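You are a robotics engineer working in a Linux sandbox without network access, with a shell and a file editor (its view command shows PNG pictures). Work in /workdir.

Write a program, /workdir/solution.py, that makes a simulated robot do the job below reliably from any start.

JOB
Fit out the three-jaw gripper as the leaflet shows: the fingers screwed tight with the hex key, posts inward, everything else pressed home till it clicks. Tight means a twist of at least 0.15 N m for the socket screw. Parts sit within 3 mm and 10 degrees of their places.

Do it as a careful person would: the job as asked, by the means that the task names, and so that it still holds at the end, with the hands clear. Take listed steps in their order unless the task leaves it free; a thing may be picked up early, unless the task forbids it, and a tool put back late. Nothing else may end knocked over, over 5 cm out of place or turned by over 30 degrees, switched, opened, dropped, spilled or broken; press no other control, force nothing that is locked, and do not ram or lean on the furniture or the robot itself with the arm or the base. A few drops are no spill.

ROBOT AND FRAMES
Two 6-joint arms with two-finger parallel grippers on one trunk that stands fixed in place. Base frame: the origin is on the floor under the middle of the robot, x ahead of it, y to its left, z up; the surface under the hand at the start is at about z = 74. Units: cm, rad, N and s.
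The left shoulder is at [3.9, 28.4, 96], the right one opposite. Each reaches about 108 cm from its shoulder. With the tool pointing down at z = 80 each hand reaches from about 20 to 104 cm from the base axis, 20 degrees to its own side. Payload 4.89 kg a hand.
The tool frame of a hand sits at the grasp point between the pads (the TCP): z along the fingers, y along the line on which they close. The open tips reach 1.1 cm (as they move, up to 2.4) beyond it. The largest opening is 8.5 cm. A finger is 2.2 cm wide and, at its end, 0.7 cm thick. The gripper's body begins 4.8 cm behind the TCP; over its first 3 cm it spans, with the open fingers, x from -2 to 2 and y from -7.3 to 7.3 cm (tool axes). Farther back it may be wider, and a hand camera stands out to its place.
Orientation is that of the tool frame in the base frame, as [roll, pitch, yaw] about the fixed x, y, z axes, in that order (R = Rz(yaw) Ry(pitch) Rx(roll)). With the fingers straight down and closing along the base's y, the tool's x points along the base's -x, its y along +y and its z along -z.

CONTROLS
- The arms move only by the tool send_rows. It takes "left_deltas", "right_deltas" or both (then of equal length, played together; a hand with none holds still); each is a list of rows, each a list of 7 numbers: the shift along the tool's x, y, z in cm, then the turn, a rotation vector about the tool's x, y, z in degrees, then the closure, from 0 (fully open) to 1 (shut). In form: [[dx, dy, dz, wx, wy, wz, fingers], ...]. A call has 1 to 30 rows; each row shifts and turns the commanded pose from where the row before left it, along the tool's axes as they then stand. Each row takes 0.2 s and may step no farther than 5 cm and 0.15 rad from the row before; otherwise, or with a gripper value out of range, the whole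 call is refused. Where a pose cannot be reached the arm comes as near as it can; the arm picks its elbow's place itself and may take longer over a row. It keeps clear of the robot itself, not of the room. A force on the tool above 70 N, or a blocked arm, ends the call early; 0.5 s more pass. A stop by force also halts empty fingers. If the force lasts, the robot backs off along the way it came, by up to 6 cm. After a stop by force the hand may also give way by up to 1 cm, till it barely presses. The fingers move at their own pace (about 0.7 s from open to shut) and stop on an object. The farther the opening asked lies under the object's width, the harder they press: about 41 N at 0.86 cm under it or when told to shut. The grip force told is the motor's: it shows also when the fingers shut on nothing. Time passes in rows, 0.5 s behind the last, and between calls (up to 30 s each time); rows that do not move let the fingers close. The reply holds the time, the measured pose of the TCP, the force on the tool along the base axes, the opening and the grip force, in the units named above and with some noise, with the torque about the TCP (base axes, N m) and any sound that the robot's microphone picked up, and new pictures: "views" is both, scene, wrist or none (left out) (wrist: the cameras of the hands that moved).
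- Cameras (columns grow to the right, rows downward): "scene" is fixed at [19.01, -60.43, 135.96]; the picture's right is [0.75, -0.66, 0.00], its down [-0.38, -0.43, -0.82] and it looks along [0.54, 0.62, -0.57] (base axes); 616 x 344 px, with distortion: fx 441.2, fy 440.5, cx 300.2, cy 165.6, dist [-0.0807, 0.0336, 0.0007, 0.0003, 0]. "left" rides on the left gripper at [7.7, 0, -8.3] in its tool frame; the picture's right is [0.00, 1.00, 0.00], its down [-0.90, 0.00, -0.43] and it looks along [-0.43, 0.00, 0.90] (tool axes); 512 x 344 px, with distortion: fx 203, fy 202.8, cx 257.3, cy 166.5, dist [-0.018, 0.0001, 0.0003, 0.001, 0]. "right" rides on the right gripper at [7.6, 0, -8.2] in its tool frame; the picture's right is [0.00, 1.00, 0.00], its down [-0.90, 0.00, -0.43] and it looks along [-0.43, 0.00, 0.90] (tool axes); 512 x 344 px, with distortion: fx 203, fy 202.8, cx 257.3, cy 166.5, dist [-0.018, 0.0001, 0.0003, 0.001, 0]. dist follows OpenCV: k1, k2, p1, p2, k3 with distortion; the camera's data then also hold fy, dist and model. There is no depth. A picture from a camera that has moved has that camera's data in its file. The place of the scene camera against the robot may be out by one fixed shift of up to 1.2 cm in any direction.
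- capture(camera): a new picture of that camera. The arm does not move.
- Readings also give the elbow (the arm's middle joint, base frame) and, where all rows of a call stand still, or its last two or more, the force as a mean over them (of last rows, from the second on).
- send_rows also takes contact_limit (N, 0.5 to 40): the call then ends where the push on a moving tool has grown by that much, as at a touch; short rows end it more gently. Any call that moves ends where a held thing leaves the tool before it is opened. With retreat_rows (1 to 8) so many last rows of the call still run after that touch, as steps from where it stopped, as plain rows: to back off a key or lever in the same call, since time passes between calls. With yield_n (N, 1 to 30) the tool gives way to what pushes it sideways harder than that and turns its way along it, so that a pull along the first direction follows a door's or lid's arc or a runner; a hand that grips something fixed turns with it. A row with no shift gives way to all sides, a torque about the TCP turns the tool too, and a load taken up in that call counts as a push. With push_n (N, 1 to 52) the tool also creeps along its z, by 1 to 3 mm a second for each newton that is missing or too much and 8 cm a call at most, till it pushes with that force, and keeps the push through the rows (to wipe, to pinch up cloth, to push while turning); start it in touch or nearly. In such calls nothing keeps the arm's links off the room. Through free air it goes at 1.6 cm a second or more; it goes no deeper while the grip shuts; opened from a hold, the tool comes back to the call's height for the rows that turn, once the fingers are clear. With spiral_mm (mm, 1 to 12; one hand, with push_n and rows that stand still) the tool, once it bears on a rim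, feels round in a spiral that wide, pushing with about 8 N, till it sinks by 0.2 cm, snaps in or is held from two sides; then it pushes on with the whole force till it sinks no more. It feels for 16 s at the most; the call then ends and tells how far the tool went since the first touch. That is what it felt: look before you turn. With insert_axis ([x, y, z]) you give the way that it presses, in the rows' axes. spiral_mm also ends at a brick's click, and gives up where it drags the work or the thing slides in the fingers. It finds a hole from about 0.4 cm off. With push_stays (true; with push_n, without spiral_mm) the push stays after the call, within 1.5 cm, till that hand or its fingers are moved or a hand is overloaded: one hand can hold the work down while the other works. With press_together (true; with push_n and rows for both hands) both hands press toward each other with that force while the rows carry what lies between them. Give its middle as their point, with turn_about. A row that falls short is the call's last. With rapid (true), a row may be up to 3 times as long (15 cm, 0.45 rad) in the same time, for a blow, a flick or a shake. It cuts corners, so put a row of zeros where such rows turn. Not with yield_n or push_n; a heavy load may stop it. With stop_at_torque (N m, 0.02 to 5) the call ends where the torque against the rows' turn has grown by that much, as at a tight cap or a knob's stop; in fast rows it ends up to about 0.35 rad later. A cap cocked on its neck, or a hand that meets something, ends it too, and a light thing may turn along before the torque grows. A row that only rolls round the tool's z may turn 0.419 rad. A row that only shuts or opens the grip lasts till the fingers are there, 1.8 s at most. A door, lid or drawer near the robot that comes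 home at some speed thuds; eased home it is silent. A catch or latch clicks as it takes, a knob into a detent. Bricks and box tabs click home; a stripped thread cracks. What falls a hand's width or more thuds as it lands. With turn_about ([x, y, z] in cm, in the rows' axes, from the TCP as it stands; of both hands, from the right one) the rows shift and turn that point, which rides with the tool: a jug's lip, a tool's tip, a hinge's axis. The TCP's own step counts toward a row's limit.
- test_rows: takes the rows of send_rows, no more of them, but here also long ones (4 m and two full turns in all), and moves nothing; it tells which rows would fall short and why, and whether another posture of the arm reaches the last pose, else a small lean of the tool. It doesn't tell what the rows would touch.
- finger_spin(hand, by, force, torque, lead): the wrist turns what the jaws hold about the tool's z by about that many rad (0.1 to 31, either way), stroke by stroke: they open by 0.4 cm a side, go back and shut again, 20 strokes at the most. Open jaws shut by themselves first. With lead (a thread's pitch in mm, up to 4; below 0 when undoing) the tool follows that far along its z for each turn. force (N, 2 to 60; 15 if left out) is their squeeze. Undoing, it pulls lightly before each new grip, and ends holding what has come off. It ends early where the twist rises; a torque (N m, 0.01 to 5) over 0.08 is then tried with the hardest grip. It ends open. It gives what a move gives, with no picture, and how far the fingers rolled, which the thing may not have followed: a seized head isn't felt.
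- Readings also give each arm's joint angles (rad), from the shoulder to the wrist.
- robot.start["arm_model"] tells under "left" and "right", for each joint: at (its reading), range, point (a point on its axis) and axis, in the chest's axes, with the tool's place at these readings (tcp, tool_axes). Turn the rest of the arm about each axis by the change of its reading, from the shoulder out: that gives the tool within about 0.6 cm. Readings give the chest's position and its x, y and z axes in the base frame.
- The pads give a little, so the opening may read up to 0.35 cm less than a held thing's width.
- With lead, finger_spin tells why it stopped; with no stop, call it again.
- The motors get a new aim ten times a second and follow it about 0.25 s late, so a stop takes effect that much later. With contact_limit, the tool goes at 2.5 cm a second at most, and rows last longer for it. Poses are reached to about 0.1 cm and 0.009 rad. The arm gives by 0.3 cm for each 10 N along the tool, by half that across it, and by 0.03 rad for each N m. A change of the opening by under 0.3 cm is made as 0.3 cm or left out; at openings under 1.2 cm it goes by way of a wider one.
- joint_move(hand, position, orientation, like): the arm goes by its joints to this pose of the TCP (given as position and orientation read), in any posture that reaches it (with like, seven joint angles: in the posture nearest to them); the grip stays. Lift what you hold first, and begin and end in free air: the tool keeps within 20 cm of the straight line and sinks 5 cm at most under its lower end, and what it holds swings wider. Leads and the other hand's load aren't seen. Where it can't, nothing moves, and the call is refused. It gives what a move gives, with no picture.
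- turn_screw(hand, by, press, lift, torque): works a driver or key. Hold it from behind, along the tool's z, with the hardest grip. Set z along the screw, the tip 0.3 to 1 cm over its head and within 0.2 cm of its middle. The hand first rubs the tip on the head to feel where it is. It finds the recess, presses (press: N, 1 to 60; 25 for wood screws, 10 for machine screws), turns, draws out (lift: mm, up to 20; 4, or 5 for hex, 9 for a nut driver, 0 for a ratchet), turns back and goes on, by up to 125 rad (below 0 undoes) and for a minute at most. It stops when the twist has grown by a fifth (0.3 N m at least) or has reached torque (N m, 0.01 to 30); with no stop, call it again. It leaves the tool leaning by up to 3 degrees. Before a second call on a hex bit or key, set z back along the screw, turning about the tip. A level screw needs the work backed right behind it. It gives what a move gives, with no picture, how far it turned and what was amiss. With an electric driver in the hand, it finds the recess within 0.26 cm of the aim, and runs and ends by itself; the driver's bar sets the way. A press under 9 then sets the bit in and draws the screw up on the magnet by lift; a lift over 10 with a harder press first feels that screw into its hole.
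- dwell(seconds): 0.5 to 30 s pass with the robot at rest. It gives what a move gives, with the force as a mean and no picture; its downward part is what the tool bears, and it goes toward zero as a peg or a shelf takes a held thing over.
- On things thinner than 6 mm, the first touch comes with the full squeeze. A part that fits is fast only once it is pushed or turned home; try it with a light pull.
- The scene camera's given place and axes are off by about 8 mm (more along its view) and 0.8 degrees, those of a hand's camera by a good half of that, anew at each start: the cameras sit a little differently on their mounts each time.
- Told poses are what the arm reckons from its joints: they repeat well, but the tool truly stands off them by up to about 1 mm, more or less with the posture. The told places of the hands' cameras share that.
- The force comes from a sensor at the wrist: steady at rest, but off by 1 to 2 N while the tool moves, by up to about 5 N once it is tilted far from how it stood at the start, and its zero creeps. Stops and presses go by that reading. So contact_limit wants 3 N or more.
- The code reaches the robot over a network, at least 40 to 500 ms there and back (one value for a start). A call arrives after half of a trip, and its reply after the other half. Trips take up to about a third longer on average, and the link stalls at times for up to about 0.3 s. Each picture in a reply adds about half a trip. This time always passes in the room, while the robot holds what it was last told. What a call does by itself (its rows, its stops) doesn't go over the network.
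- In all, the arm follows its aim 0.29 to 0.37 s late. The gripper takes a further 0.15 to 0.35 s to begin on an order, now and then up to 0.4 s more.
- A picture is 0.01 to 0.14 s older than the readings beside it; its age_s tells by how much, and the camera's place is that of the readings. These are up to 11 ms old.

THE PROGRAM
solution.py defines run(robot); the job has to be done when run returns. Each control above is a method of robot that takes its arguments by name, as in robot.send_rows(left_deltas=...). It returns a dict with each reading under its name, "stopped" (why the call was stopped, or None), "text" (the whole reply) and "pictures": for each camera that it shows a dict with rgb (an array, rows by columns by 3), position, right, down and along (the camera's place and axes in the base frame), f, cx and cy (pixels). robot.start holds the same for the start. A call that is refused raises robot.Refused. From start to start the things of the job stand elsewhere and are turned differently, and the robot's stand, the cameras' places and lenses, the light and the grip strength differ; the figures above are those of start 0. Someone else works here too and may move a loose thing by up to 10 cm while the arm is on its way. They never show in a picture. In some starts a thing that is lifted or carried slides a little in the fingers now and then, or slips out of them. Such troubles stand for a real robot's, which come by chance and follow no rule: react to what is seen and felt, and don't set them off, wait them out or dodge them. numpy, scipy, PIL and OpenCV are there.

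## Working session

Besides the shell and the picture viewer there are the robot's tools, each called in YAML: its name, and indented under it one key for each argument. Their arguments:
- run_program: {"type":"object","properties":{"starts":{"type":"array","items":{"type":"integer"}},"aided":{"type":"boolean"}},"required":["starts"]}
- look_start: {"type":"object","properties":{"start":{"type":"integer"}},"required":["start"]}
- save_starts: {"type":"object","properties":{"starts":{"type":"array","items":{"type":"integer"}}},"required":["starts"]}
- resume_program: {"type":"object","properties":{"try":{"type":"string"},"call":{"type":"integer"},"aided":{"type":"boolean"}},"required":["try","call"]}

Start 0 reads:
clock: 0.0
left_position: [51.74, 21.45, 106.15]
left_orientation: [-3.141, 0.0, 3.141]
left_wrist_force: [0.0, 0.0, 0.0]
left_torque: [0.0, 0.0, 0.0]
left_finger_gap: 8.51
left_gripper_force: 0.1
left_joint angles: [0.152, 0.0, 0.0, 1.78, 1.78, 1.571, 0.152]
left_elbow: [5.89, 41.3, 138.5]
right_position: [65.11, -38.29, 106.46]
right_orientation: [-3.138, 0.0, -3.14]
right_wrist_force: [0.0, 0.0, 0.0]
right_torque: [0.0, 0.0, 0.0]
right_finger_gap: 8.51
right_gripper_force: 0.1
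right_joint angles: [-0.164, 0.215, 0.0, 1.532, 1.747, 1.574, -0.166]
right_elbow: [15.09, -42.81, 137.5]
chest position: [-0.01, -0.01, 96.01]
chest axes: [[1.0, 0.0004, 0.0], [-0.0004, 1.0, 0.0], [0.0, 0.0, 1.0]]
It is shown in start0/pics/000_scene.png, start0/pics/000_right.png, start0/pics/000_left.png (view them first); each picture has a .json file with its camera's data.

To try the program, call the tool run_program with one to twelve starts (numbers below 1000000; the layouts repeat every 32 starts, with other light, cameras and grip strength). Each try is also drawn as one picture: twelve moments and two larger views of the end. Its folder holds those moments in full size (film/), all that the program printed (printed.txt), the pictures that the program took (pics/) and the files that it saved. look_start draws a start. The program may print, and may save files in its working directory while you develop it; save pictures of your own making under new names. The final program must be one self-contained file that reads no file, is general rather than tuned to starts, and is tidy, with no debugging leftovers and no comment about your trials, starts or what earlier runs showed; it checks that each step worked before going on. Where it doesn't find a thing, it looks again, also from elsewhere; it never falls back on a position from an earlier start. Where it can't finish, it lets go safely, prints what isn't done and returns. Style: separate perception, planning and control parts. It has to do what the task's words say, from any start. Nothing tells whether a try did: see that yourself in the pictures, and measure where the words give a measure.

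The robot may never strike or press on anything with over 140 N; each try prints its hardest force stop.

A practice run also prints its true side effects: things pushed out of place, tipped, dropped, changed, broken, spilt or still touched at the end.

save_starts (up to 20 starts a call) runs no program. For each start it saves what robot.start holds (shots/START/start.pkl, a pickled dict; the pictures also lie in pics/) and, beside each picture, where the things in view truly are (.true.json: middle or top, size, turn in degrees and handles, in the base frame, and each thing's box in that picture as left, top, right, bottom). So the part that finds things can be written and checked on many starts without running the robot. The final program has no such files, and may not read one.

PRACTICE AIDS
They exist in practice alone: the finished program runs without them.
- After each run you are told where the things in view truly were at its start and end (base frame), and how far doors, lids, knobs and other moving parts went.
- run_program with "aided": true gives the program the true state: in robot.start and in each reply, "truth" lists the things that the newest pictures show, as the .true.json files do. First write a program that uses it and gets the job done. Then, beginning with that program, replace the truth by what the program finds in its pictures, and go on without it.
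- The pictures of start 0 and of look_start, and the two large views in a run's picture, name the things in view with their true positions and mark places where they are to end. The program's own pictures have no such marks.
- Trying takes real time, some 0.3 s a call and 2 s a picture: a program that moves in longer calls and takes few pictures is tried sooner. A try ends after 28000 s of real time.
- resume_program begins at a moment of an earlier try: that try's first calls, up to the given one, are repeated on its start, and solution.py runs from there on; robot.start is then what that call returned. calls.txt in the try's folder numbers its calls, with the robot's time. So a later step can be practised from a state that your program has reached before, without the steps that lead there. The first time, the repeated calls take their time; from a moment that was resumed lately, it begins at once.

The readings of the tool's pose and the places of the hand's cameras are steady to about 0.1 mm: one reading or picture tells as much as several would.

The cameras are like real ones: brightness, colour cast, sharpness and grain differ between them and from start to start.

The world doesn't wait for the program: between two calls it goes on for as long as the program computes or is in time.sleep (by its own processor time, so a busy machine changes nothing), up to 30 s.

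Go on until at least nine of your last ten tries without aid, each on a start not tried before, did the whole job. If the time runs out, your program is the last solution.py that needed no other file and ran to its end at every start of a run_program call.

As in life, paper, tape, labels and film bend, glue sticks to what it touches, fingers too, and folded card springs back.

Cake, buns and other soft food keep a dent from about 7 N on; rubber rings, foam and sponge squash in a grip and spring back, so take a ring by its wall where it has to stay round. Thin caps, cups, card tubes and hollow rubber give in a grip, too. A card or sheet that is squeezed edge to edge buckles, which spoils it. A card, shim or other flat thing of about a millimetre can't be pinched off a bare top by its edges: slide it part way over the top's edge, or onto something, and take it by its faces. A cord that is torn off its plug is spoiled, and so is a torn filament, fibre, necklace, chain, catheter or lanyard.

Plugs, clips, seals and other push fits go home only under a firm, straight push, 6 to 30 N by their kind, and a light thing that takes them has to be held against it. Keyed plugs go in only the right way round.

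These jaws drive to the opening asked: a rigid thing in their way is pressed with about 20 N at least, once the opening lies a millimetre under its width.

```bash
cd /workdir; ls -laR . | head -50; cat start0/pics/*.json; nproc; free -g; python3 -c "import sys, numpy, scipy, cv2, PIL; print(sys.version, numpy.__version__, scipy.__version__, cv2.__version__, PIL.__version__)"; pip list 2>/dev/null
```

```text
.:
total 16
drwxr-xr-x  4 agent agent 4096 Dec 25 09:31 .
drwxr-xr-x 22 root  root  4096 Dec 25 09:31 ..
drwxr-xr-x  2 agent agent 4096 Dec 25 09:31 pics
drwxr-xr-x  3 agent agent 4096 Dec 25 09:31 start0

./pics:
total 8
drwxr-xr-x 2 agent agent 4096 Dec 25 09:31 .
drwxr-xr-x 4 agent agent 4096 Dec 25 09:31 ..

./start0:
total 12
drwxr-xr-x 3 agent agent 4096 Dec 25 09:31 .
drwxr-xr-x 4 agent agent 4096 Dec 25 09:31 ..
drwxr-xr-x 2 agent agent 4096 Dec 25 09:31 pics

./start0/pics:
total 844
drwxr-xr-x 2 agent agent   4096 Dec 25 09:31 .
drwxr-xr-x 3 agent agent   4096 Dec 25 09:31 ..
-rw-r--r-- 1 agent agent    269 Jan  1  1970 000_left.json
-rw-r--r-- 1 agent agent 266032 Jan  1  1970 000_left.png
-rw-r--r-- 1 agent agent    271 Jan  1  1970 000_right.json
-rw-r--r-- 1 agent agent 274399 Jan  1  1970 000_right.png
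-rw-r--r-- 1 agent agent    275 Jan  1  1970 000_scene.json
-rw-r--r-- 1 agent agent 300815 Jan  1  1970 000_scene.png
{"position": [44.13, 21.43, 114.4], "right": [-0.0006, 1.0, -0.0001], "down": [0.9031, 0.0006, 0.4294], "along": [0.4294, 0.0002, -0.9031], "f": 203.0, "cx": 257.3, "cy": 166.5, "fy": 202.8, "dist": [-0.018, 0.0001, 0.0003, 0.001, 0], "model": "radial", "age_s": 0.053}{"position": [57.48, -38.34, 114.68], "right": [-0.0019, 1.0, -0.0032], "down": [0.9028, 0.0031, 0.4302], "along": [0.4302, -0.002, -0.9028], "f": 203.0, "cx": 257.3, "cy": 166.5, "fy": 202.8, "dist": [-0.018, 0.0001, 0.0003, 0.001, 0], "model": "radial", "age_s": 0.045}{"position": [19.01, -60.43, 135.96], "right": [0.7528, -0.6582, 0.0], "down": [-0.3773, -0.4316, -0.8193], "along": [0.5393, 0.6168, -0.5733], "f": 441.2, "cx": 300.2, "cy": 165.6, "fy": 440.5, "dist": [-0.0807, 0.0336, 0.0007, 0.0003, 0], "model": "radial", "age_s": 0.061}2
               total        used        free      shared  buff/cache   available
Mem:               3           0           3           0           0           3
Swap:              0           0           0
3.13.15 (main, Aug  5 2026, 12:25:43) [GCC 15.3.0] 2.3.5 1.16.1 4.12.0 12.3.0
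```

View /workdir/start0/pics/000_scene.png

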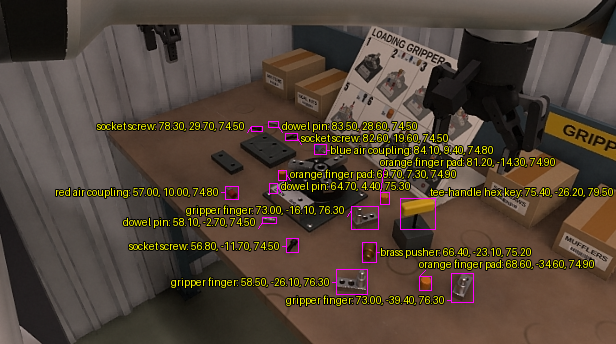

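View /workdir/start0/pics/000_right.png

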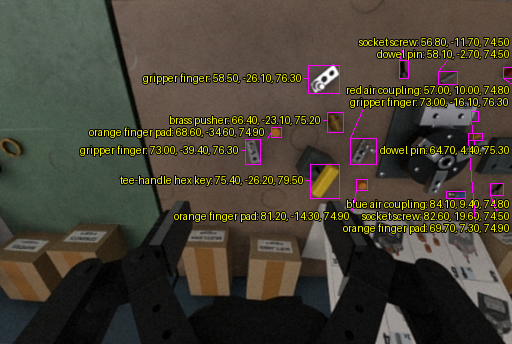

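View /workdir/start0/pics/000_left.png

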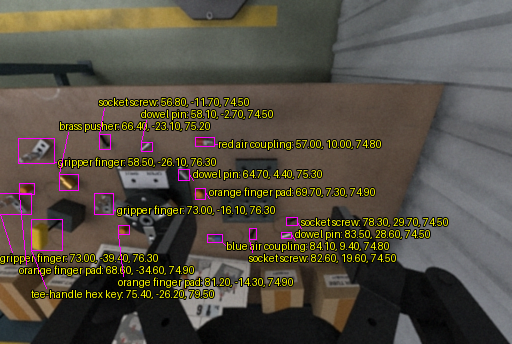

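save_starts:
  starts: [0,1,2,3,4,5,6,7,8,9,10,11,12,13,14,15,16,17,18,19]

```text
shots/0: start.pkl, pics/000_scene.true.json, pics/000_right.true.json, pics/000_left.true.json
shots/1: start.pkl, pics/000_scene.true.json, pics/000_right.true.json, pics/000_left.true.json
shots/2: start.pkl, pics/000_scene.true.json, pics/000_right.true.json, pics/000_left.true.json
shots/3: start.pkl, pics/000_scene.true.json, pics/000_right.true.json, pics/000_left.true.json
shots/4: start.pkl, pics/000_scene.true.json, pics/000_right.true.json, pics/000_left.true.json
shots/5: start.pkl, pics/000_scene.true.json, pics/000_right.true.json, pics/000_left.true.json
shots/6: start.pkl, pics/000_scene.true.json, pics/000_right.true.json, pics/000_left.true.json
shots/7: start.pkl, pics/000_scene.true.json, pics/000_right.true.json, pics/000_left.true.json
shots/8: start.pkl, pics/000_scene.true.json, pics/000_right.true.json, pics/000_left.true.json
shots/9: start.pkl, pics/000_scene.true.json, pics/000_right.true.json, pics/000_left.true.json
shots/10: start.pkl, pics/000_scene.true.json, pics/000_right.true.json, pics/000_left.true.json
shots/11: start.pkl, pics/000_scene.true.json, pics/000_right.true.json, pics/000_left.true.json
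shots/12: start.pkl, pics/000_scene.true.json, pics/000_right.true.json, pics/000_left.true.json
shots/13: start.pkl, pics/000_scene.true.json, pics/000_right.true.json, pics/000_left.true.json
shots/14: start.pkl, pics/000_scene.true.json, pics/000_right.true.json, pics/000_left.true.json
shots/15: start.pkl, pics/000_scene.true.json, pics/000_right.true.json, pics/000_left.true.json
shots/16: start.pkl, pics/000_scene.true.json, pics/000_right.true.json, pics/000_left.true.json
shots/17: start.pkl, pics/000_scene.true.json, pics/000_right.true.json, pics/000_left.true.json
shots/18: start.pkl, pics/000_scene.true.json, pics/000_right.true.json, pics/000_left.true.json
shots/19: start.pkl, pics/000_scene.true.json, pics/000_right.true.json, pics/000_left.true.json
```

look_start:
  start: 1

```text
clock: 0.0
left_position: [50.88, 31.8, 109.2]
left_orientation: [3.141, 0.0, 3.141]
left_wrist_force: [0.0, 0.0, 0.0]
left_torque: [0.0, 0.0, 0.0]
left_finger_gap: 8.51
left_gripper_force: 0.0
left_joint angles: [-0.072, -0.115, 0.0, 1.808, 1.693, 1.571, -0.072]
left_elbow: [1.2, 41.01, 138.2]
right_position: [65.97, -17.97, 104.64]
right_orientation: [-3.141, 0.0, -3.142]
right_wrist_force: [0.0, 0.0, 0.0]
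right_torque: [0.0, 0.0, 0.0]
right_finger_gap: 8.51
right_gripper_force: 0.1
right_joint angles: [0.173, 0.353, 0.0, 1.4, 1.752, 1.571, 0.173]
right_elbow: [20.3, -38.82, 135.88]
chest position: [-0.02, -0.01, 96.0]
chest axes: [[1.0, 0.0, 0.0], [0.0, 1.0, 0.0], [0.0, 0.0, 1.0]]
pictures: runs/002_start1/pics/000_scene.png, runs/002_start1/pics/000_right.png, runs/002_start1/pics/000_left.png
```

```bash
cd /workdir; ls -R shots/0; cat shots/0/pics/000_scene.true.json; echo; python3 -c "
import pickle
s=pickle.load(open('shots/0/start.pkl','rb'))
for k,v in s.items():
    if k=='pictures':
        for c,p in v.items(): print(c,{a:(b if a!='rgb' else b.shape) for a,b in p.items()})
    else: print(k,repr(v))
"
```

```text
shots/0:
pics
start.pkl

shots/0/pics:
000_left.json
000_left.png
000_left.true.json
000_right.json
000_right.png
000_right.true.json
000_scene.json
000_scene.png
000_scene.true.json
{"time_s": 0.0, "things": [{"name": "gripper finger", "centre": [73.0, -39.4, 76.3], "size": [5.2, 2.0, 4.6], "yaw": 14.0, "tilt": 0, "foot_top_z": [74.0, 78.6], "box": [451, 273, 473, 302]}, {"name": "gripper finger", "centre": [73.0, -16.1, 76.3], "size": [5.2, 2.0, 4.6], "yaw": -17.0, "tilt": 0, "foot_top_z": [74.0, 78.6], "box": [351, 206, 378, 229]}, {"name": "gripper finger", "centre": [58.5, -26.1, 76.3], "size": [5.2, 2.0, 4.6], "yaw": 130.0, "tilt": 0, "foot_top_z": [74.0, 78.6], "box": [336, 269, 367, 294]}, {"name": "brass pusher", "centre": [66.4, -23.1, 75.2], "size": [2.4, 2.4, 3.4], "yaw": -150.0, "tilt": 90, "foot_top_z": [74.0, 76.4], "box": [362, 242, 376, 262]}, {"name": "blue air coupling", "centre": [84.1, 9.4, 74.8], "size": [1.6, 1.8, 3.6], "yaw": -94.0, "tilt": 90, "foot_top_z": [74.0, 75.6], "box": [314, 144, 326, 154]}, {"name": "red air coupling",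 "centre": [57.0, 10.0, 74.8], "size": [1.6, 1.8, 3.6], "yaw": 86.0, "tilt": 90, "foot_top_z": [74.0, 75.6], "box": [225, 186, 238, 199]}, {"name": "dowel pin", "centre": [64.7, 4.4, 75.3], "size": [1.0, 1.0, 2.7], "yaw": -147.0, "tilt": 90, "foot_top_z": [74.8, 75.8], "box": [269, 183, 277, 193]}, {"name": "dowel pin", "centre": [58.1, -2.7, 74.5], "size": [1.0, 1.0, 2.7], "yaw": -54.0, "tilt": 90, "foot_top_z": [74.0, 75.0], "box": [262, 217, 276, 223]}, {"name": "dowel pin", "centre": [83.5, 28.6, 74.5], "size": [1.0, 1.0, 2.7], "yaw": -64.0, "tilt": 90, "foot_top_z": [74.0, 75.0], "box": [268, 121, 278, 127]}, {"name": "socket screw", "centre": [78.3, 29.7, 74.5], "size": [1.3, 1.3, 2.9], "yaw": 176.0, "tilt": 81, "foot_top_z": [73.5, 75.5], "box": [251, 126, 262, 131]}, {"name": "socket screw", "centre": [82.6, 19.6, 74.5], "size": [1.3, 1.3, 2.9], "yaw": 158.0, "tilt": 81, "foot_top_z": [73.7, 75.4], "box": [285, 133, 297, 140]}, {"name": "socket screw", "centre": [56.8, -11.7, 74.5], "size": [1.3, 1.3, 2.9], "yaw": -162.0, "tilt": 81, "foot_top_z": [73.7, 75.4], "box": [286, 238, 298, 252]}, {"name": "orange finger pad", "centre": [69.7, 7.3, 74.9], "size": [1.8, 1.8, 1.9], "yaw": 59.0, "tilt": 0, "foot_top_z": [74.0, 75.9], "box": [278, 170, 286, 180]}, {"name": "orange finger pad", "centre": [68.6, -34.6, 74.9], "size": [1.8, 1.8, 1.9], "yaw": 163.0, "tilt": 0, "foot_top_z": [74.0, 75.9], "box": [419, 276, 431, 290]}, {"name": "orange finger pad", "centre": [81.2, -14.3, 74.9], "size": [1.8, 1.8, 1.9], "yaw": -61.0, "tilt": 0, "foot_top_z": [74.0, 75.9], "box": [380, 192, 389, 204]}, {"name": "tee-handle hex key", "centre": [75.4, -26.2, 79.5], "size": [6.4, 2.0, 10.0], "yaw": -25.0, "tilt": 0, "foot_top_z": [74.5, 84.5], "box": [400, 198, 435, 229]}]}
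stopped None
text 'clock: 0.0\nleft_position: [51.74, 21.45, 106.15]\nleft_orientation: [-3.141, 0.0, 3.141]\nleft_wrist_force: [0.0, 0.0, 0.0]\nleft_torque: [0.0, 0.0, 0.0]\nleft_finger_gap: 8.51\nleft_gripper_force: 0.1\nleft_joint angles: [0.152, 0.0, 0.0, 1.78, 1.78, 1.571, 0.152]\nleft_elbow: [5.89, 41.3, 138.5]\nright_position: [65.11, -38.29, 106.46]\nright_orientation: [-3.138, 0.0, -3.14]\nright_wrist_force: [0.0, 0.0, 0.0]\nright_torque: [0.0, 0.0, 0.0]\nright_finger_gap: 8.51\nright_gripper_force: 0.1\nright_joint angles: [-0.164, 0.215, 0.0, 1.532, 1.747, 1.574, -0.166]\nright_elbow: [15.09, -42.81, 137.5]\nchest position: [-0.01, -0.01, 96.01]\nchest axes: [[1.0, 0.0004, 0.0], [-0.0004, 1.0, 0.0], [0.0, 0.0, 1.0]]'
clock 0.0
left_position [51.74, 21.45, 106.15]
left_orientation [-3.141, 0.0, 3.141]
left_wrist_force [0.0, 0.0, 0.0]
left_torque [0.0, 0.0, 0.0]
left_finger_gap 8.51
left_gripper_force 0.1
left_joint angles [0.152, 0.0, 0.0, 1.78, 1.78, 1.571, 0.152]
left_elbow [5.89, 41.3, 138.5]
right_position [65.11, -38.29, 106.46]
right_orientation [-3.138, 0.0, -3.14]
right_wrist_force [0.0, 0.0, 0.0]
right_torque [0.0, 0.0, 0.0]
right_finger_gap 8.51
right_gripper_force 0.1
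right_joint angles [-0.164, 0.215, 0.0, 1.532, 1.747, 1.574, -0.166]
right_elbow [15.09, -42.81, 137.5]
chest position [-0.01, -0.01, 96.01]
chest axes [[1.0, 0.0004, 0.0], [-0.0004, 1.0, 0.0], [0.0, 0.0, 1.0]]
scene {'position': array([ 19.01, -60.43, 135.96]), 'right': array([ 0.7528, -0.6582,  0.    ]), 'down': array([-0.3773, -0.4316, -0.8193]), 'along': array([ 0.5393,  0.6168, -0.5733]), 'f': 441.2, 'cx': 300.2, 'cy': 165.6, 'fy': 440.5, 'dist': array([-0.0807,  0.0336,  0.0007,  0.0003,  0.    ]), 'model': 'radial', 'age_s': 0.061, 'rgb': (344, 616, 3)}
right {'position': array([ 57.48, -38.34, 114.68]), 'right': array([-0.0019,  1.    , -0.0032]), 'down': array([0.9028, 0.0031, 0.4302]), 'along': array([ 0.4302, -0.002 , -0.9028]), 'f': 203.0, 'cx': 257.3, 'cy': 166.5, 'fy': 202.8, 'dist': array([-0.018 ,  0.0001,  0.0003,  0.001 ,  0.    ]), 'model': 'radial', 'age_s': 0.045, 'rgb': (344, 512, 3)}
left {'position': array([ 44.13,  21.43, 114.4 ]), 'right': array([-6.e-04,  1.e+00, -1.e-04]), 'down': array([9.031e-01, 6.000e-04, 4.294e-01]), 'along': array([ 4.294e-01,  2.000e-04, -9.031e-01]), 'f': 203.0, 'cx': 257.3, 'cy': 166.5, 'fy': 202.8, 'dist': array([-0.018 ,  0.0001,  0.0003,  0.001 ,  0.    ]), 'model': 'radial', 'age_s': 0.053, 'rgb': (344, 512, 3)}
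arm_model {'left': {'at': [0.15219, 0.00052, 0.0, 1.77971, 1.78006, 1.5708, 0.15237], 'range': [[-2.96706, 2.96706], [-1.65806, 1.95477], [0.0, 0.0], [0.03491, 2.86234], [-1.15192, 4.76475], [-2.96706, 2.96706], [-3.05433, 3.05433]], 'point': [[6.0, 42.0, 0.0], [3.91, 28.36, 0.0], [3.91, 28.36, 0.0], [5.92, 41.3, 42.5], [43.82, 35.49, 34.35], [41.89, 22.94, 34.35], [51.77, 21.42, 24.35]], 'axis': [[0.0, 0.0, -1.0], [0.1516, 0.9884, 0.0], [0.0, 0.0, 0.0], [0.1516, 0.9884, 0.0], [-0.1516, -0.9884, 0.0], [0.9884, -0.1516, -0.0002], [0.0002, 0.0, 1.0]], 'slides': [False, False, False, False, False, False, False], 'tcp': [51.77, 21.42, 10.14], 'tool_axes': [[-1.0, -0.0003, 0.0002], [-0.0003, 1.0, 0.0], [-0.0002, 0.0, -1.0]]}, 'right': {'at': [-0.16458, 0.21502, 0.0, 1.5317, 1.7476, 1.57376, -0.16581], 'range': [[-2.96706, 2.96706], [-1.65806, 1.95477], [0.0, 0.0], [0.03491, 2.86234], [-1.15192, 4.76475], [-2.96706, 2.96706], [-3.05433, 3.05433]], 'point': [[6.0, -42.0, 0.0], [8.26, -28.39, 0.0], [8.26, -28.39, 0.0], [15.06, -42.79, 41.52], [53.13, -49.12, 34.67], [55.21, -36.59, 34.67], [65.08, -38.26, 24.68]], 'axis': [[0.0, 0.0, 1.0], [0.1638, 0.9865, 0.0], [0.0, 0.0, 0.0], [0.1638, 0.9865, 0.0], [-0.1638, -0.9865, 0.0], [-0.9865, 0.1638, -0.001], [0.0005, -0.0031, -1.0]], 'slides': [False, False, False, False, False, False, False], 'tcp': [65.09, -38.3, 10.47], 'tool_axes': [[-1.0, -0.0013, -0.0005], [-0.0013, 1.0, -0.0031], [0.0005, -0.0031, -1.0]]}}
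```

View /workdir/runs/002_start1/pics/000_scene.png

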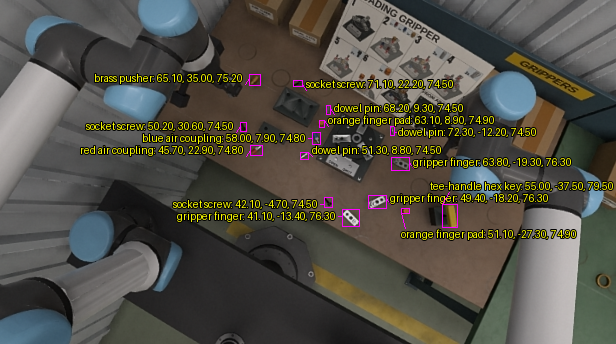

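```bash
cd /workdir; mkdir -p v; cat > up.py <<'E'
import sys,cv2
f=sys.argv[1]; im=cv2.imread(f)
s=float(sys.argv[2]) if len(sys.argv)>2 else 3
if len(sys.argv)>6:
    x0,y0,x1,y1=map(int,sys.argv[3:7]); im=im[y0:y1,x0:x1]
out=sys.argv[7] if len(sys.argv)>7 else 'v/up.png'
cv2.imwrite(out,cv2.resize(im,None,fx=s,fy=s,interpolation=cv2.INTER_CUBIC))
E
python3 up.py shots/0/pics/000_scene.png 3 0 0 616 344 v/a.png
python3 - <<'E'
import cv2,numpy as np
ims=[cv2.imread(f'shots/{i}/pics/000_scene.png') for i in range(12)]
print([i.shape for i in ims])
cv2.imwrite('v/b.png',np.vstack([np.hstack(ims[i:i+3]) for i in range(0,12,3)]))
E
```

```text
[(344, 616, 3), (344, 616, 3), (344, 616, 3), (344, 616, 3), (344, 616, 3), (344, 616, 3), (344, 616, 3), (344, 616, 3), (344, 616, 3), (344, 616, 3), (344, 616, 3), (344, 616, 3)]
```

View /workdir/v/a.png

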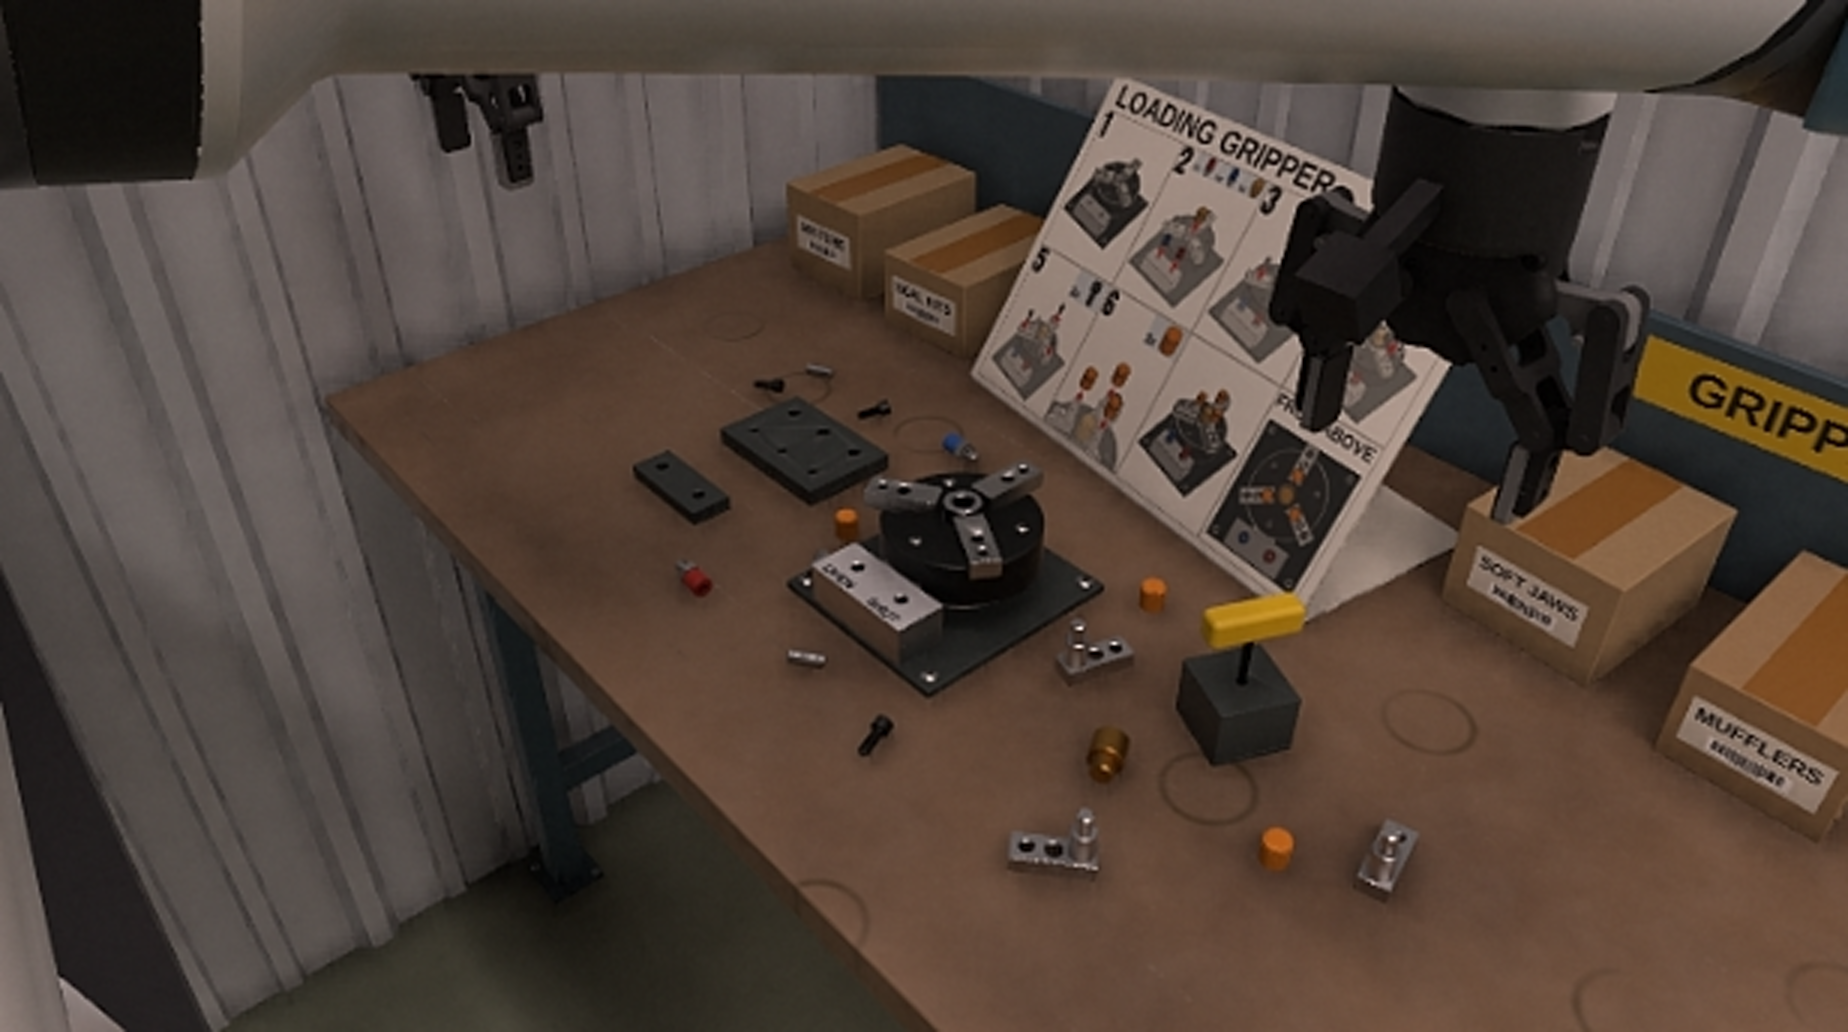

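View /workdir/v/b.png

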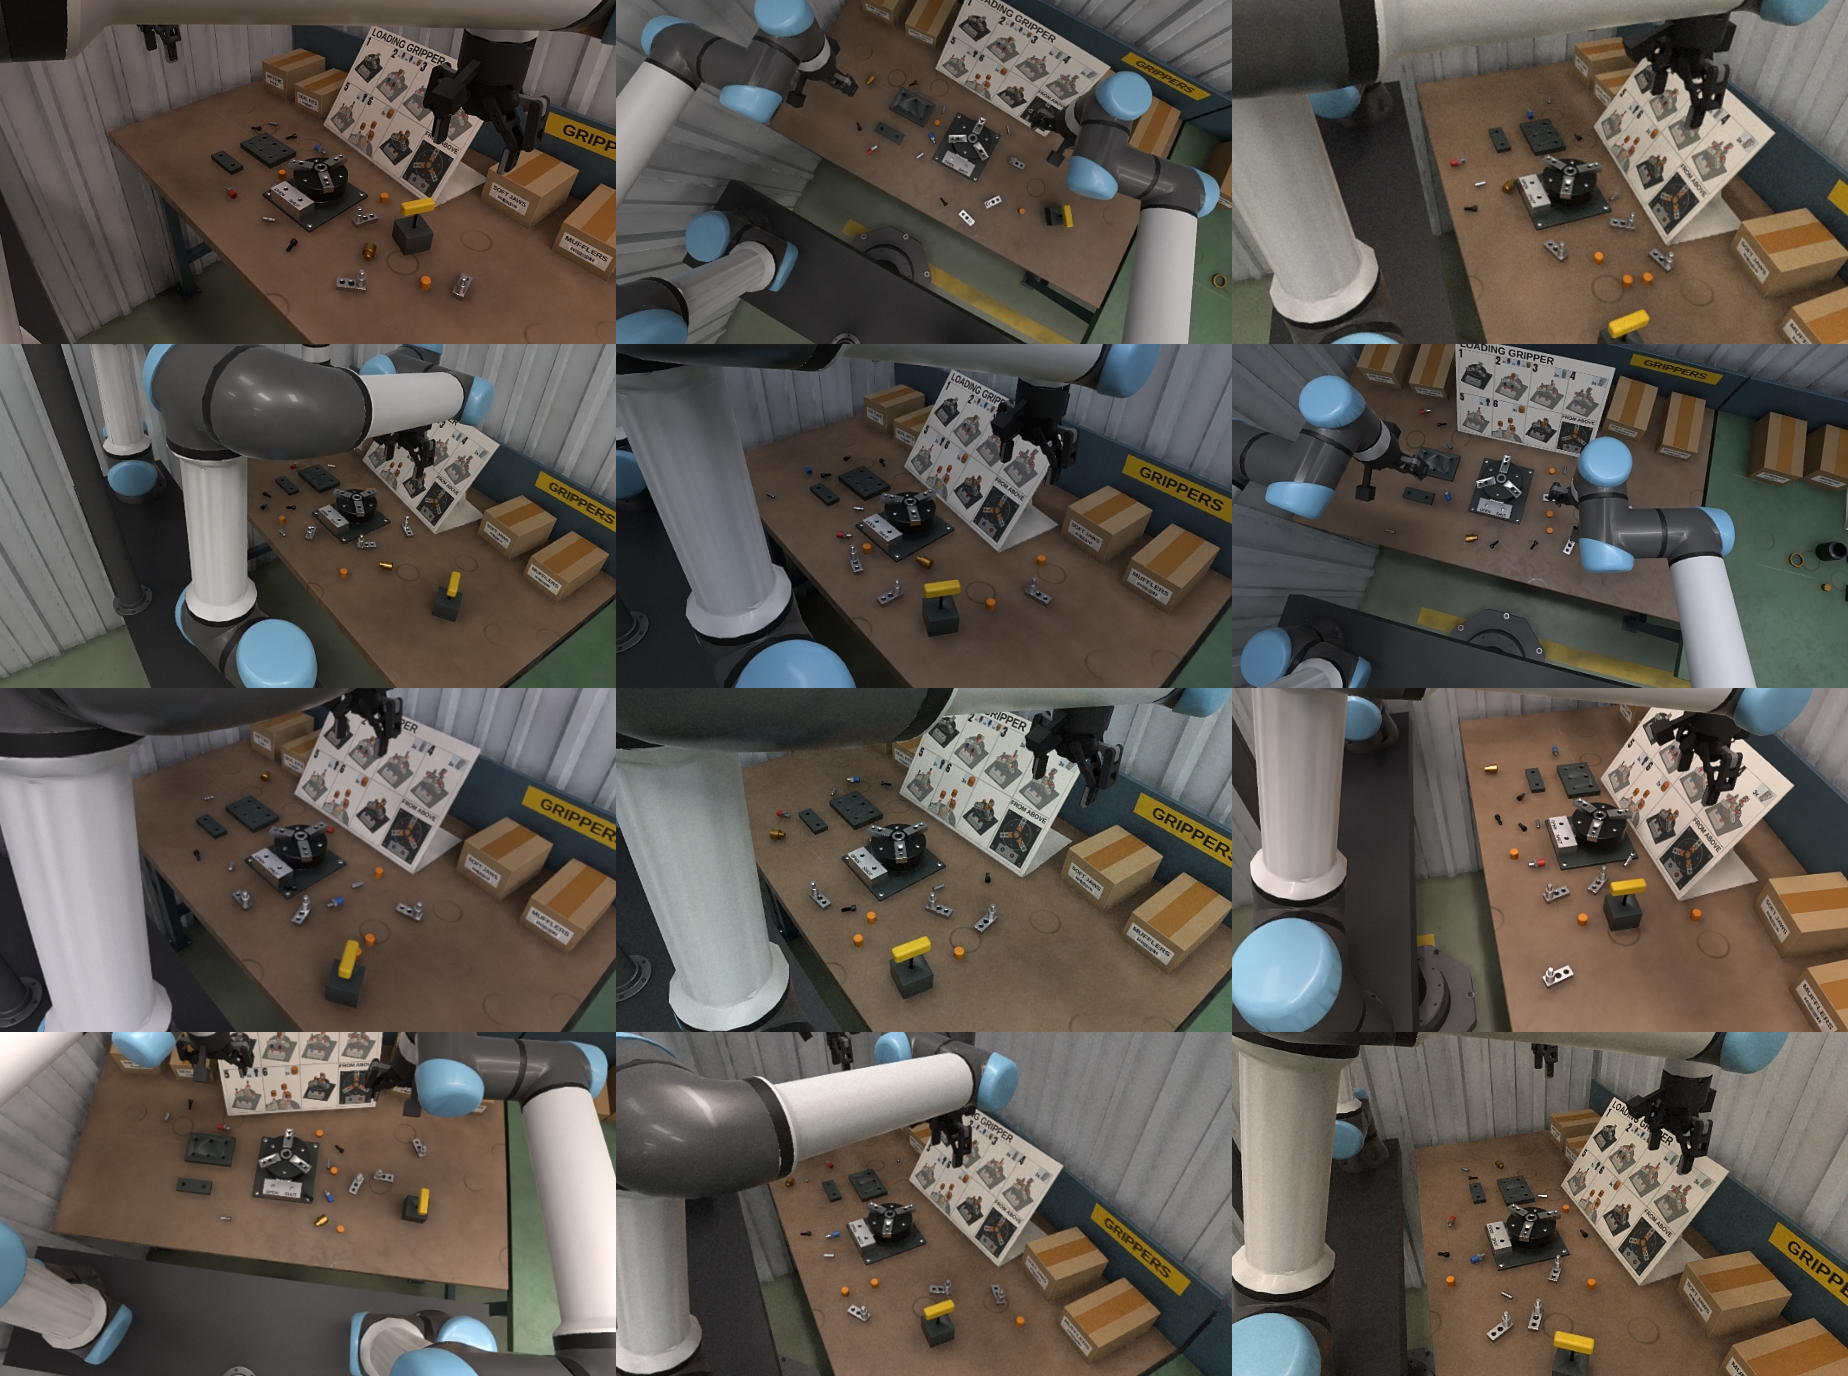

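save_starts:
  starts: [20,21,22,23,24,25,26,27,28,29,30,31]

```text
shots/20: start.pkl, pics/000_scene.true.json, pics/000_right.true.json, pics/000_left.true.json
shots/21: start.pkl, pics/000_scene.true.json, pics/000_right.true.json, pics/000_left.true.json
shots/22: start.pkl, pics/000_scene.true.json, pics/000_right.true.json, pics/000_left.true.json
shots/23: start.pkl, pics/000_scene.true.json, pics/000_right.true.json, pics/000_left.true.json
shots/24: start.pkl, pics/000_scene.true.json, pics/000_right.true.json, pics/000_left.true.json
shots/25: start.pkl, pics/000_scene.true.json, pics/000_right.true.json, pics/000_left.true.json
shots/26: start.pkl, pics/000_scene.true.json, pics/000_right.true.json, pics/000_left.true.json
shots/27: start.pkl, pics/000_scene.true.json, pics/000_right.true.json, pics/000_left.true.json
shots/28: start.pkl, pics/000_scene.true.json, pics/000_right.true.json, pics/000_left.true.json
shots/29: start.pkl, pics/000_scene.true.json, pics/000_right.true.json, pics/000_left.true.json
shots/30: start.pkl, pics/000_scene.true.json, pics/000_right.true.json, pics/000_left.true.json
shots/31: start.pkl, pics/000_scene.true.json, pics/000_right.true.json, pics/000_left.true.json
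```

```bash
cd /workdir; cat > stats.py <<'E'
import json,glob,pickle,numpy as np,collections
allp=collections.defaultdict(list)
for s in range(32):
    th={}
    for c in ['scene','left','right']:
        for t in json.load(open(f'shots/{s}/pics/000_{c}.true.json'))['things']:
            th[(t['name'],tuple(t['centre']))]=t
    st=pickle.load(open(f'shots/{s}/start.pkl','rb'))
    print(s,len(th),st['left_position'],st['right_position'],st['chest position'],st['chest axes'][0], st['pictures']['left']['f'],st['pictures']['right']['f'],st['pictures']['left']['rgb'].shape)
    for t in th.values(): allp[t['name']].append((s,)+tuple(t['centre'])+(t['yaw'],t['tilt'])+tuple(t['size']))
for n,v in allp.items():
    v=np.array(v); print(n,len(v),'\n min',v.min(0),'\n max',v.max(0), collections.Counter(v[:,5]), collections.Counter(v[:,3]))
pickle.dump(dict(allp),open('allp.pkl','wb'))
E
python3 stats.py
```

```text
0 16 [51.74, 21.45, 106.15] [65.11, -38.29, 106.46] [-0.01, -0.01, 96.01] [1.0, 0.0004, 0.0] 203.0 203.0 (344, 512, 3)
1 16 [50.88, 31.8, 109.2] [65.97, -17.97, 104.64] [-0.02, -0.01, 96.0] [1.0, 0.0, 0.0] 203.0 203.0 (344, 512, 3)
2 16 [53.65, 15.87, 109.88] [52.66, -19.2, 110.83] [-0.0, 0.01, 95.99] [1.0, 0.0, 0.0] 203.0 203.0 (344, 512, 3)
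3 16 [53.07, 18.11, 103.19] [53.53, -16.85, 104.36] [0.0, 0.02, 95.99] [1.0, 0.0, 0.0] 203.0 203.0 (344, 512, 3)
4 16 [54.09, 15.0, 111.18] [54.19, -31.15, 103.57] [-0.01, -0.01, 96.02] [1.0, 0.0, 0.0] 203.0 203.0 (344, 512, 3)
5 16 [50.82, 23.56, 109.38] [53.98, -15.15, 103.4] [-0.01, -0.0, 96.0] [1.0, 0.0, 0.0] 203.0 203.0 (344, 512, 3)
6 16 [59.11, 39.48, 101.09] [55.13, -10.04, 107.89] [-0.03, 0.01, 96.01] [1.0, 0.0, 0.0] 203.0 203.0 (344, 512, 3)
7 16 [56.06, 21.96, 107.85] [58.44, -26.54, 105.41] [0.03, 0.01, 96.0] [1.0, 0.0, 0.0] 203.0 203.0 (344, 512, 3)
8 16 [70.26, 33.03, 102.3] [65.96, -20.33, 102.04] [0.01, -0.01, 96.01] [1.0, 0.0, 0.0] 203.0 203.0 (344, 512, 3)
9 16 [55.0, 10.99, 104.66] [49.95, -25.41, 109.58] [-0.0, -0.0, 96.0] [1.0, 0.0, 0.0] 203.0 203.0 (344, 512, 3)
10 16 [51.68, 29.98, 111.49] [61.27, -9.76, 106.23] [0.01, -0.01, 96.01] [1.0, 0.0, 0.0] 203.0 203.0 (344, 512, 3)
11 16 [59.76, 25.45, 107.8] [67.64, -21.09, 104.58] [-0.0, -0.02, 95.99] [1.0, 0.0, 0.0] 203.0 203.0 (344, 512, 3)
12 16 [61.16, 22.79, 109.6] [59.41, -27.21, 103.02] [-0.0, -0.0, 96.0] [1.0, 0.0, 0.0] 203.0 203.0 (344, 512, 3)
13 16 [65.77, 20.34, 102.73] [63.67, -22.9, 101.66] [0.01, 0.01, 96.02] [1.0, 0.0, 0.0] 203.0 203.0 (344, 512, 3)
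14 16 [58.54, 23.42, 101.31] [71.75, -37.14, 100.65] [-0.01, -0.0, 96.01] [1.0, 0.0004, 0.0] 203.0 203.0 (344, 512, 3)
15 16 [63.98, 37.37, 101.77] [54.55, -12.99, 108.55] [-0.02, 0.0, 96.0] [1.0, 0.0004, 0.0] 203.0 203.0 (344, 512, 3)
16 16 [59.66, 34.68, 106.76] [58.82, -18.04, 109.14] [0.01, 0.01, 96.01] [1.0, 0.0, 0.0] 203.0 203.0 (344, 512, 3)
17 16 [52.38, 19.97, 108.23] [65.03, -31.64, 105.18] [-0.01, -0.0, 95.99] [1.0, 0.0004, 0.0] 203.0 203.0 (344, 512, 3)
18 16 [63.47, 25.08, 110.06] [63.04, -19.26, 108.64] [0.0, -0.01, 96.0] [1.0, 0.0, 0.0] 203.0 203.0 (344, 512, 3)
19 16 [52.38, 19.93, 109.54] [54.65, -23.7, 109.83] [0.01, 0.01, 95.99] [1.0, 0.0, 0.0] 203.0 203.0 (344, 512, 3)
20 16 [59.46, 26.05, 105.3] [60.24, -22.46, 108.28] [0.03, -0.0, 95.98] [1.0, 0.0, 0.0] 203.0 203.0 (344, 512, 3)
21 16 [54.89, 11.49, 109.6] [56.26, -33.76, 110.18] [-0.0, -0.0, 95.99] [1.0, 0.0004, 0.0] 203.0 203.0 (344, 512, 3)
22 16 [50.9, 23.4, 103.27] [52.12, -20.66, 110.64] [-0.01, 0.01, 96.0] [1.0, 0.0, 0.0] 203.0 203.0 (344, 512, 3)
23 16 [68.88, 41.61, 107.6] [55.28, -9.43, 105.07] [-0.0, -0.0, 96.01] [1.0, 0.0, 0.0] 203.0 203.0 (344, 512, 3)
24 16 [64.11, 27.73, 106.59] [54.43, -13.48, 109.79] [0.0, -0.01, 95.99] [1.0, 0.0, 0.0] 203.0 203.0 (344, 512, 3)
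25 16 [42.9, 36.1, 107.89] [54.98, -10.85, 106.09] [0.01, -0.0, 96.01] [1.0, 0.0, 0.0] 203.0 203.0 (344, 512, 3)
26 16 [65.96, 26.22, 107.35] [60.96, -32.91, 102.35] [-0.01, -0.0, 95.99] [1.0, 0.0004, 0.0] 203.0 203.0 (344, 512, 3)
27 16 [55.85, 28.37, 107.18] [53.77, -15.89, 109.15] [0.0, 0.01, 96.01] [1.0, 0.0, 0.0] 203.0 203.0 (344, 512, 3)
28 16 [49.19, 34.24, 105.48] [54.47, -12.79, 108.46] [0.0, 0.0, 96.0] [1.0, 0.0004, 0.0] 203.0 203.0 (344, 512, 3)
29 16 [58.37, 28.58, 111.35] [50.32, -24.69, 106.39] [-0.0, 0.01, 96.01] [1.0, 0.0, 0.0] 203.0 203.0 (344, 512, 3)
30 16 [51.5, 22.16, 111.43] [60.98, -21.8, 103.41] [0.01, -0.0, 95.99] [1.0, 0.0, 0.0] 203.0 203.0 (344, 512, 3)
31 16 [49.72, 32.48, 103.88] [54.96, -11.02, 107.59] [-0.0, 0.01, 96.02] [1.0, 0.0, 0.0] 203.0 203.0 (344, 512, 3)
gripper finger 96 
 min [   0.    27.3  -40.1   76.3 -180.     0.     5.2    2.     4.6] 
 max [ 31.   84.8   8.4  76.3 179.    0.    5.2   2.    4.6] Counter({np.float64(0.0): 96}) Counter({np.float64(76.3): 96})
brass pusher 32 
 min [   0.    25.7  -23.1   75.2 -178.    90.     2.4    2.4    3.4] 
 max [ 31.   86.9  36.   75.2 178.   90.    2.4   2.4   3.4] Counter({np.float64(90.0): 32}) Counter({np.float64(75.2): 32})
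blue air coupling 32 
 min [   0.    30.2  -15.    74.8 -176.    90.     1.6    1.8    3.6] 
 max [ 31.   90.6  38.9  74.8 177.   90.    1.6   1.8   3.6] Counter({np.float64(90.0): 32}) Counter({np.float64(74.8): 32})
red air coupling 32 
 min [   0.    25.9   -8.5   74.8 -178.    90.     1.6    1.8    3.6] 
 max [ 31.   81.3  50.2  75.1 156.  101.    1.6   1.8   3.6] Counter({np.float64(90.0): 31, np.float64(101.0): 1}) Counter({np.float64(74.8): 31, np.float64(75.1): 1})
dowel pin 96 
 min [   0.    27.9  -18.6   74.5 -177.    58.     1.     1.     2.7] 
 max [ 31.   86.   39.7  75.3 179.  120.    1.    1.    2.7] Counter({np.float64(90.0): 92, np.float64(58.0): 1, np.float64(109.0): 1, np.float64(60.0): 1, np.float64(120.0): 1}) Counter({np.float64(74.5): 90, np.float64(75.3): 2, np.float64(75.0): 2, np.float64(75.1): 1, np.float64(74.9): 1})
socket screw 96 
 min [   0.    24.6  -20.    74.5 -179.    81.     1.3    1.3    2.9] 
 max [ 31.   88.7  40.8  75.3 178.  115.    1.3   1.3   2.9] Counter({np.float64(81.0): 92, np.float64(102.0): 1, np.float64(103.0): 1, np.float64(115.0): 1, np.float64(110.0): 1}) Counter({np.float64(74.5): 86, np.float64(75.3): 6, np.float64(75.0): 2, np.float64(74.9): 1, np.float64(75.1): 1})
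orange finger pad 96 
 min [   0.    26.4  -41.5   74.9 -180.     0.     1.8    1.8    1.9] 
 max [ 31.   81.2  16.4  74.9 179.    0.    1.8   1.8   1.9] Counter({np.float64(0.0): 96}) Counter({np.float64(74.9): 96})
tee-handle hex key 20 
 min [  0.   38.5 -41.9  79.5 -32.    0.    6.4   2.   10. ] 
 max [ 30.   75.4 -22.1  79.5  35.    0.    6.4   2.   10. ] Counter({np.float64(0.0): 20}) Counter({np.float64(79.5): 20})
screw holder 7 
 min [  3.   49.   18.5  74.8 -90.    0.   12.8   8.4   1.6] 
 max [ 27.   59.   23.5  74.8 -90.    0.   12.8   8.4   1.6] Counter({np.float64(0.0): 7}) Counter({np.float64(74.8): 7})
gripper leaflet 3 
 min [ 10.   73.1  -4.1  87.3 -87.    0.   42.   19.3  26.5] 
 max [ 13.   79.1   0.8  87.3 -81.    0.   42.   19.3  26.5] Counter({np.float64(0.0): 3}) Counter({np.float64(87.3): 3})
coupling holder 2 
 min [ 24.   43.   20.8  74.6 -90.    0.    9.2   3.6   1.3] 
 max [ 31.   63.   20.8  74.6 -90.    0.    9.2   3.6   1.3] Counter({np.float64(0.0): 2}) Counter({np.float64(74.6): 2})
```

```bash
cd /workdir; cat > lib0.py <<'E'
import numpy as np, cv2
from scipy.spatial.transform import Rotation as Rot
DOWN=np.array([[-1.,0,0],[0,1,0],[0,0,-1]])
def Rz(a): return Rot.from_rotvec([0,0,np.radians(a)]).as_matrix()
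def Ry(a): return Rot.from_rotvec([0,np.radians(a),0]).as_matrix()
def Rx(a): return Rot.from_rotvec([np.radians(a),0,0]).as_matrix()
def tool(yaw=0,pitch=0,roll=0):
    "pitch>0: fingers lean forward (away from camera side)"
    return Rz(yaw)@Ry(-pitch)@Rx(roll)@DOWN
CAMP=np.array([7.65,0,-8.25]); CAMA=np.array([-0.43,0,0.903])
class Ctl:
    def __init__(s,robot):
        s.r=robot; s.last=robot.start; s.grip={'left':0.,'right':0.}
    def pose(s,h):
        return np.array(s.last[h+'_position'],float),Rot.from_euler('xyz',s.last[h+'_orientation']).as_matrix()
    def rows(s,h,way,step=4.5,ang=0.14):
        p,R=s.pose(h); rows=[]
        for (q,Q,g) in way:
            q=np.array(q,float)
            rv=Rot.from_matrix(R.T@Q).as_rotvec()
            n=max(1,int(np.ceil(max(np.linalg.norm(q-p)/step,np.linalg.norm(rv)/ang))))
            d=(q-p)/n
            for i in range(n):
                rows.append([float(x) for x in list(R.T@d)+list(np.degrees(rv/n))+[g]])
                R=R@Rot.from_rotvec(rv/n).as_matrix()
            p=q
        return rows
    def go(s,h,q,Q=None,g=None,views='none',step=4.5,ang=0.14,**kw):
        if g is None: g=s.grip[h]
        s.grip[h]=g
        if Q is None: Q=s.pose(h)[1]
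        rows=s.rows(h,[(q,Q,g)],step,ang)
        for i in range(0,len(rows),30):
            s.last=s.r.send_rows(**{h+'_deltas':rows[i:i+30]},views=views if i+30>=len(rows) else 'none',**kw)
            if s.last['stopped']: print('STOP',s.last['stopped']); break
        p,R=s.pose(h)
        print(h,'err',np.round(p-q,2),round(np.degrees(Rot.from_matrix(R.T@Q).magnitude()),2),'F',s.last[h+'_wrist_force'],'gap',s.last[h+'_finger_gap'],'t',s.last['clock'])
        return s.last
    def look(s,h,target,dist,Q):
        p=np.array(target)-Q@(CAMP+CAMA*dist)
        return s.go(h,p,Q,views='wrist')
def backproject(pic,uv,z):
    K=np.array([[pic['f'],0,pic['cx']],[0,pic['fy'],pic['cy']],[0,0,1]])
    n=cv2.undistortPoints(np.array(uv,float).reshape(-1,1,2),K,np.array(pic['dist'],float)).reshape(-1,2)
    d=n[:,:1]*np.array(pic['right'])+n[:,1:]*np.array(pic['down'])+np.array(pic['along'])
    p=np.array(pic['position'])
    return p+d*((z-p[2])/d[:,2:])
E
python3 - <<'E'
from lib0 import *
import pickle
s=pickle.load(open('shots/0/start.pkl','rb'))
p=s['pictures']['scene']
print(backproject(p,[[963/3,500/3]],79.5))
print(backproject(p,[[972/3,378/3],[1300/3,618/3]],74))
print(backproject(p,[[800/3,440/3],[680/3,480/3]],75.5))
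print(backproject(p,[[930/3,690/3],[1103/3,587/3],[790/3,585/3]],74.8))
E
```

```text
[[75.33247726 -3.04372374 79.5       ]]
[[ 95.15032889  16.47955632  74.        ]
 [ 89.02476081 -24.44887373  74.        ]]
[[74.99953226 16.59016015 75.5       ]
 [63.94821692 18.22991209 75.5       ]]
[[ 63.19181313 -12.88076508  74.8       ]
 [ 80.12400635 -13.15604685  74.8       ]
 [ 62.94396262   2.1906272   74.8       ]]
```

```bash
cd /workdir; cat lib0.py > solution.py; cat >> solution.py <<'E'
def run(robot):
    c=Ctl(robot)
    c.go('left',[50,40,106],tool())
    # leaflet
    c.look('right',[100,-4,87],30,tool(0,28))
    c.look('right',[103,6,92],22,tool(0,28))
    c.look('right',[101,-14,92],22,tool(0,28))
    c.look('right',[95,-14,81],22,tool(0,20))
    c.look('right',[97,6,81],22,tool(0,20))
    c.go('right',[66,-4,100],tool())
    c.look('right',[73,-4,79],20,tool(0,-25))
    c.look('right',[73,-4,79],20,tool(0,0))
    c.look('right',[70,-4,77],22,tool(0,20))
    c.go('right',[60,-30,100],tool())
    c.look('right',[58.5,-26,75],16,tool(0,-10))
    c.look('right',[56.8,-11.7,74.5],15,tool(0,-10))
    c.look('left',[69,17,75],17,tool(0,-25))
    c.look('left',[69,17,75],17,tool(0,0))
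    c.look('left',[57,10,75],15,tool(0,-10))
E
```

```text
(no output)
```

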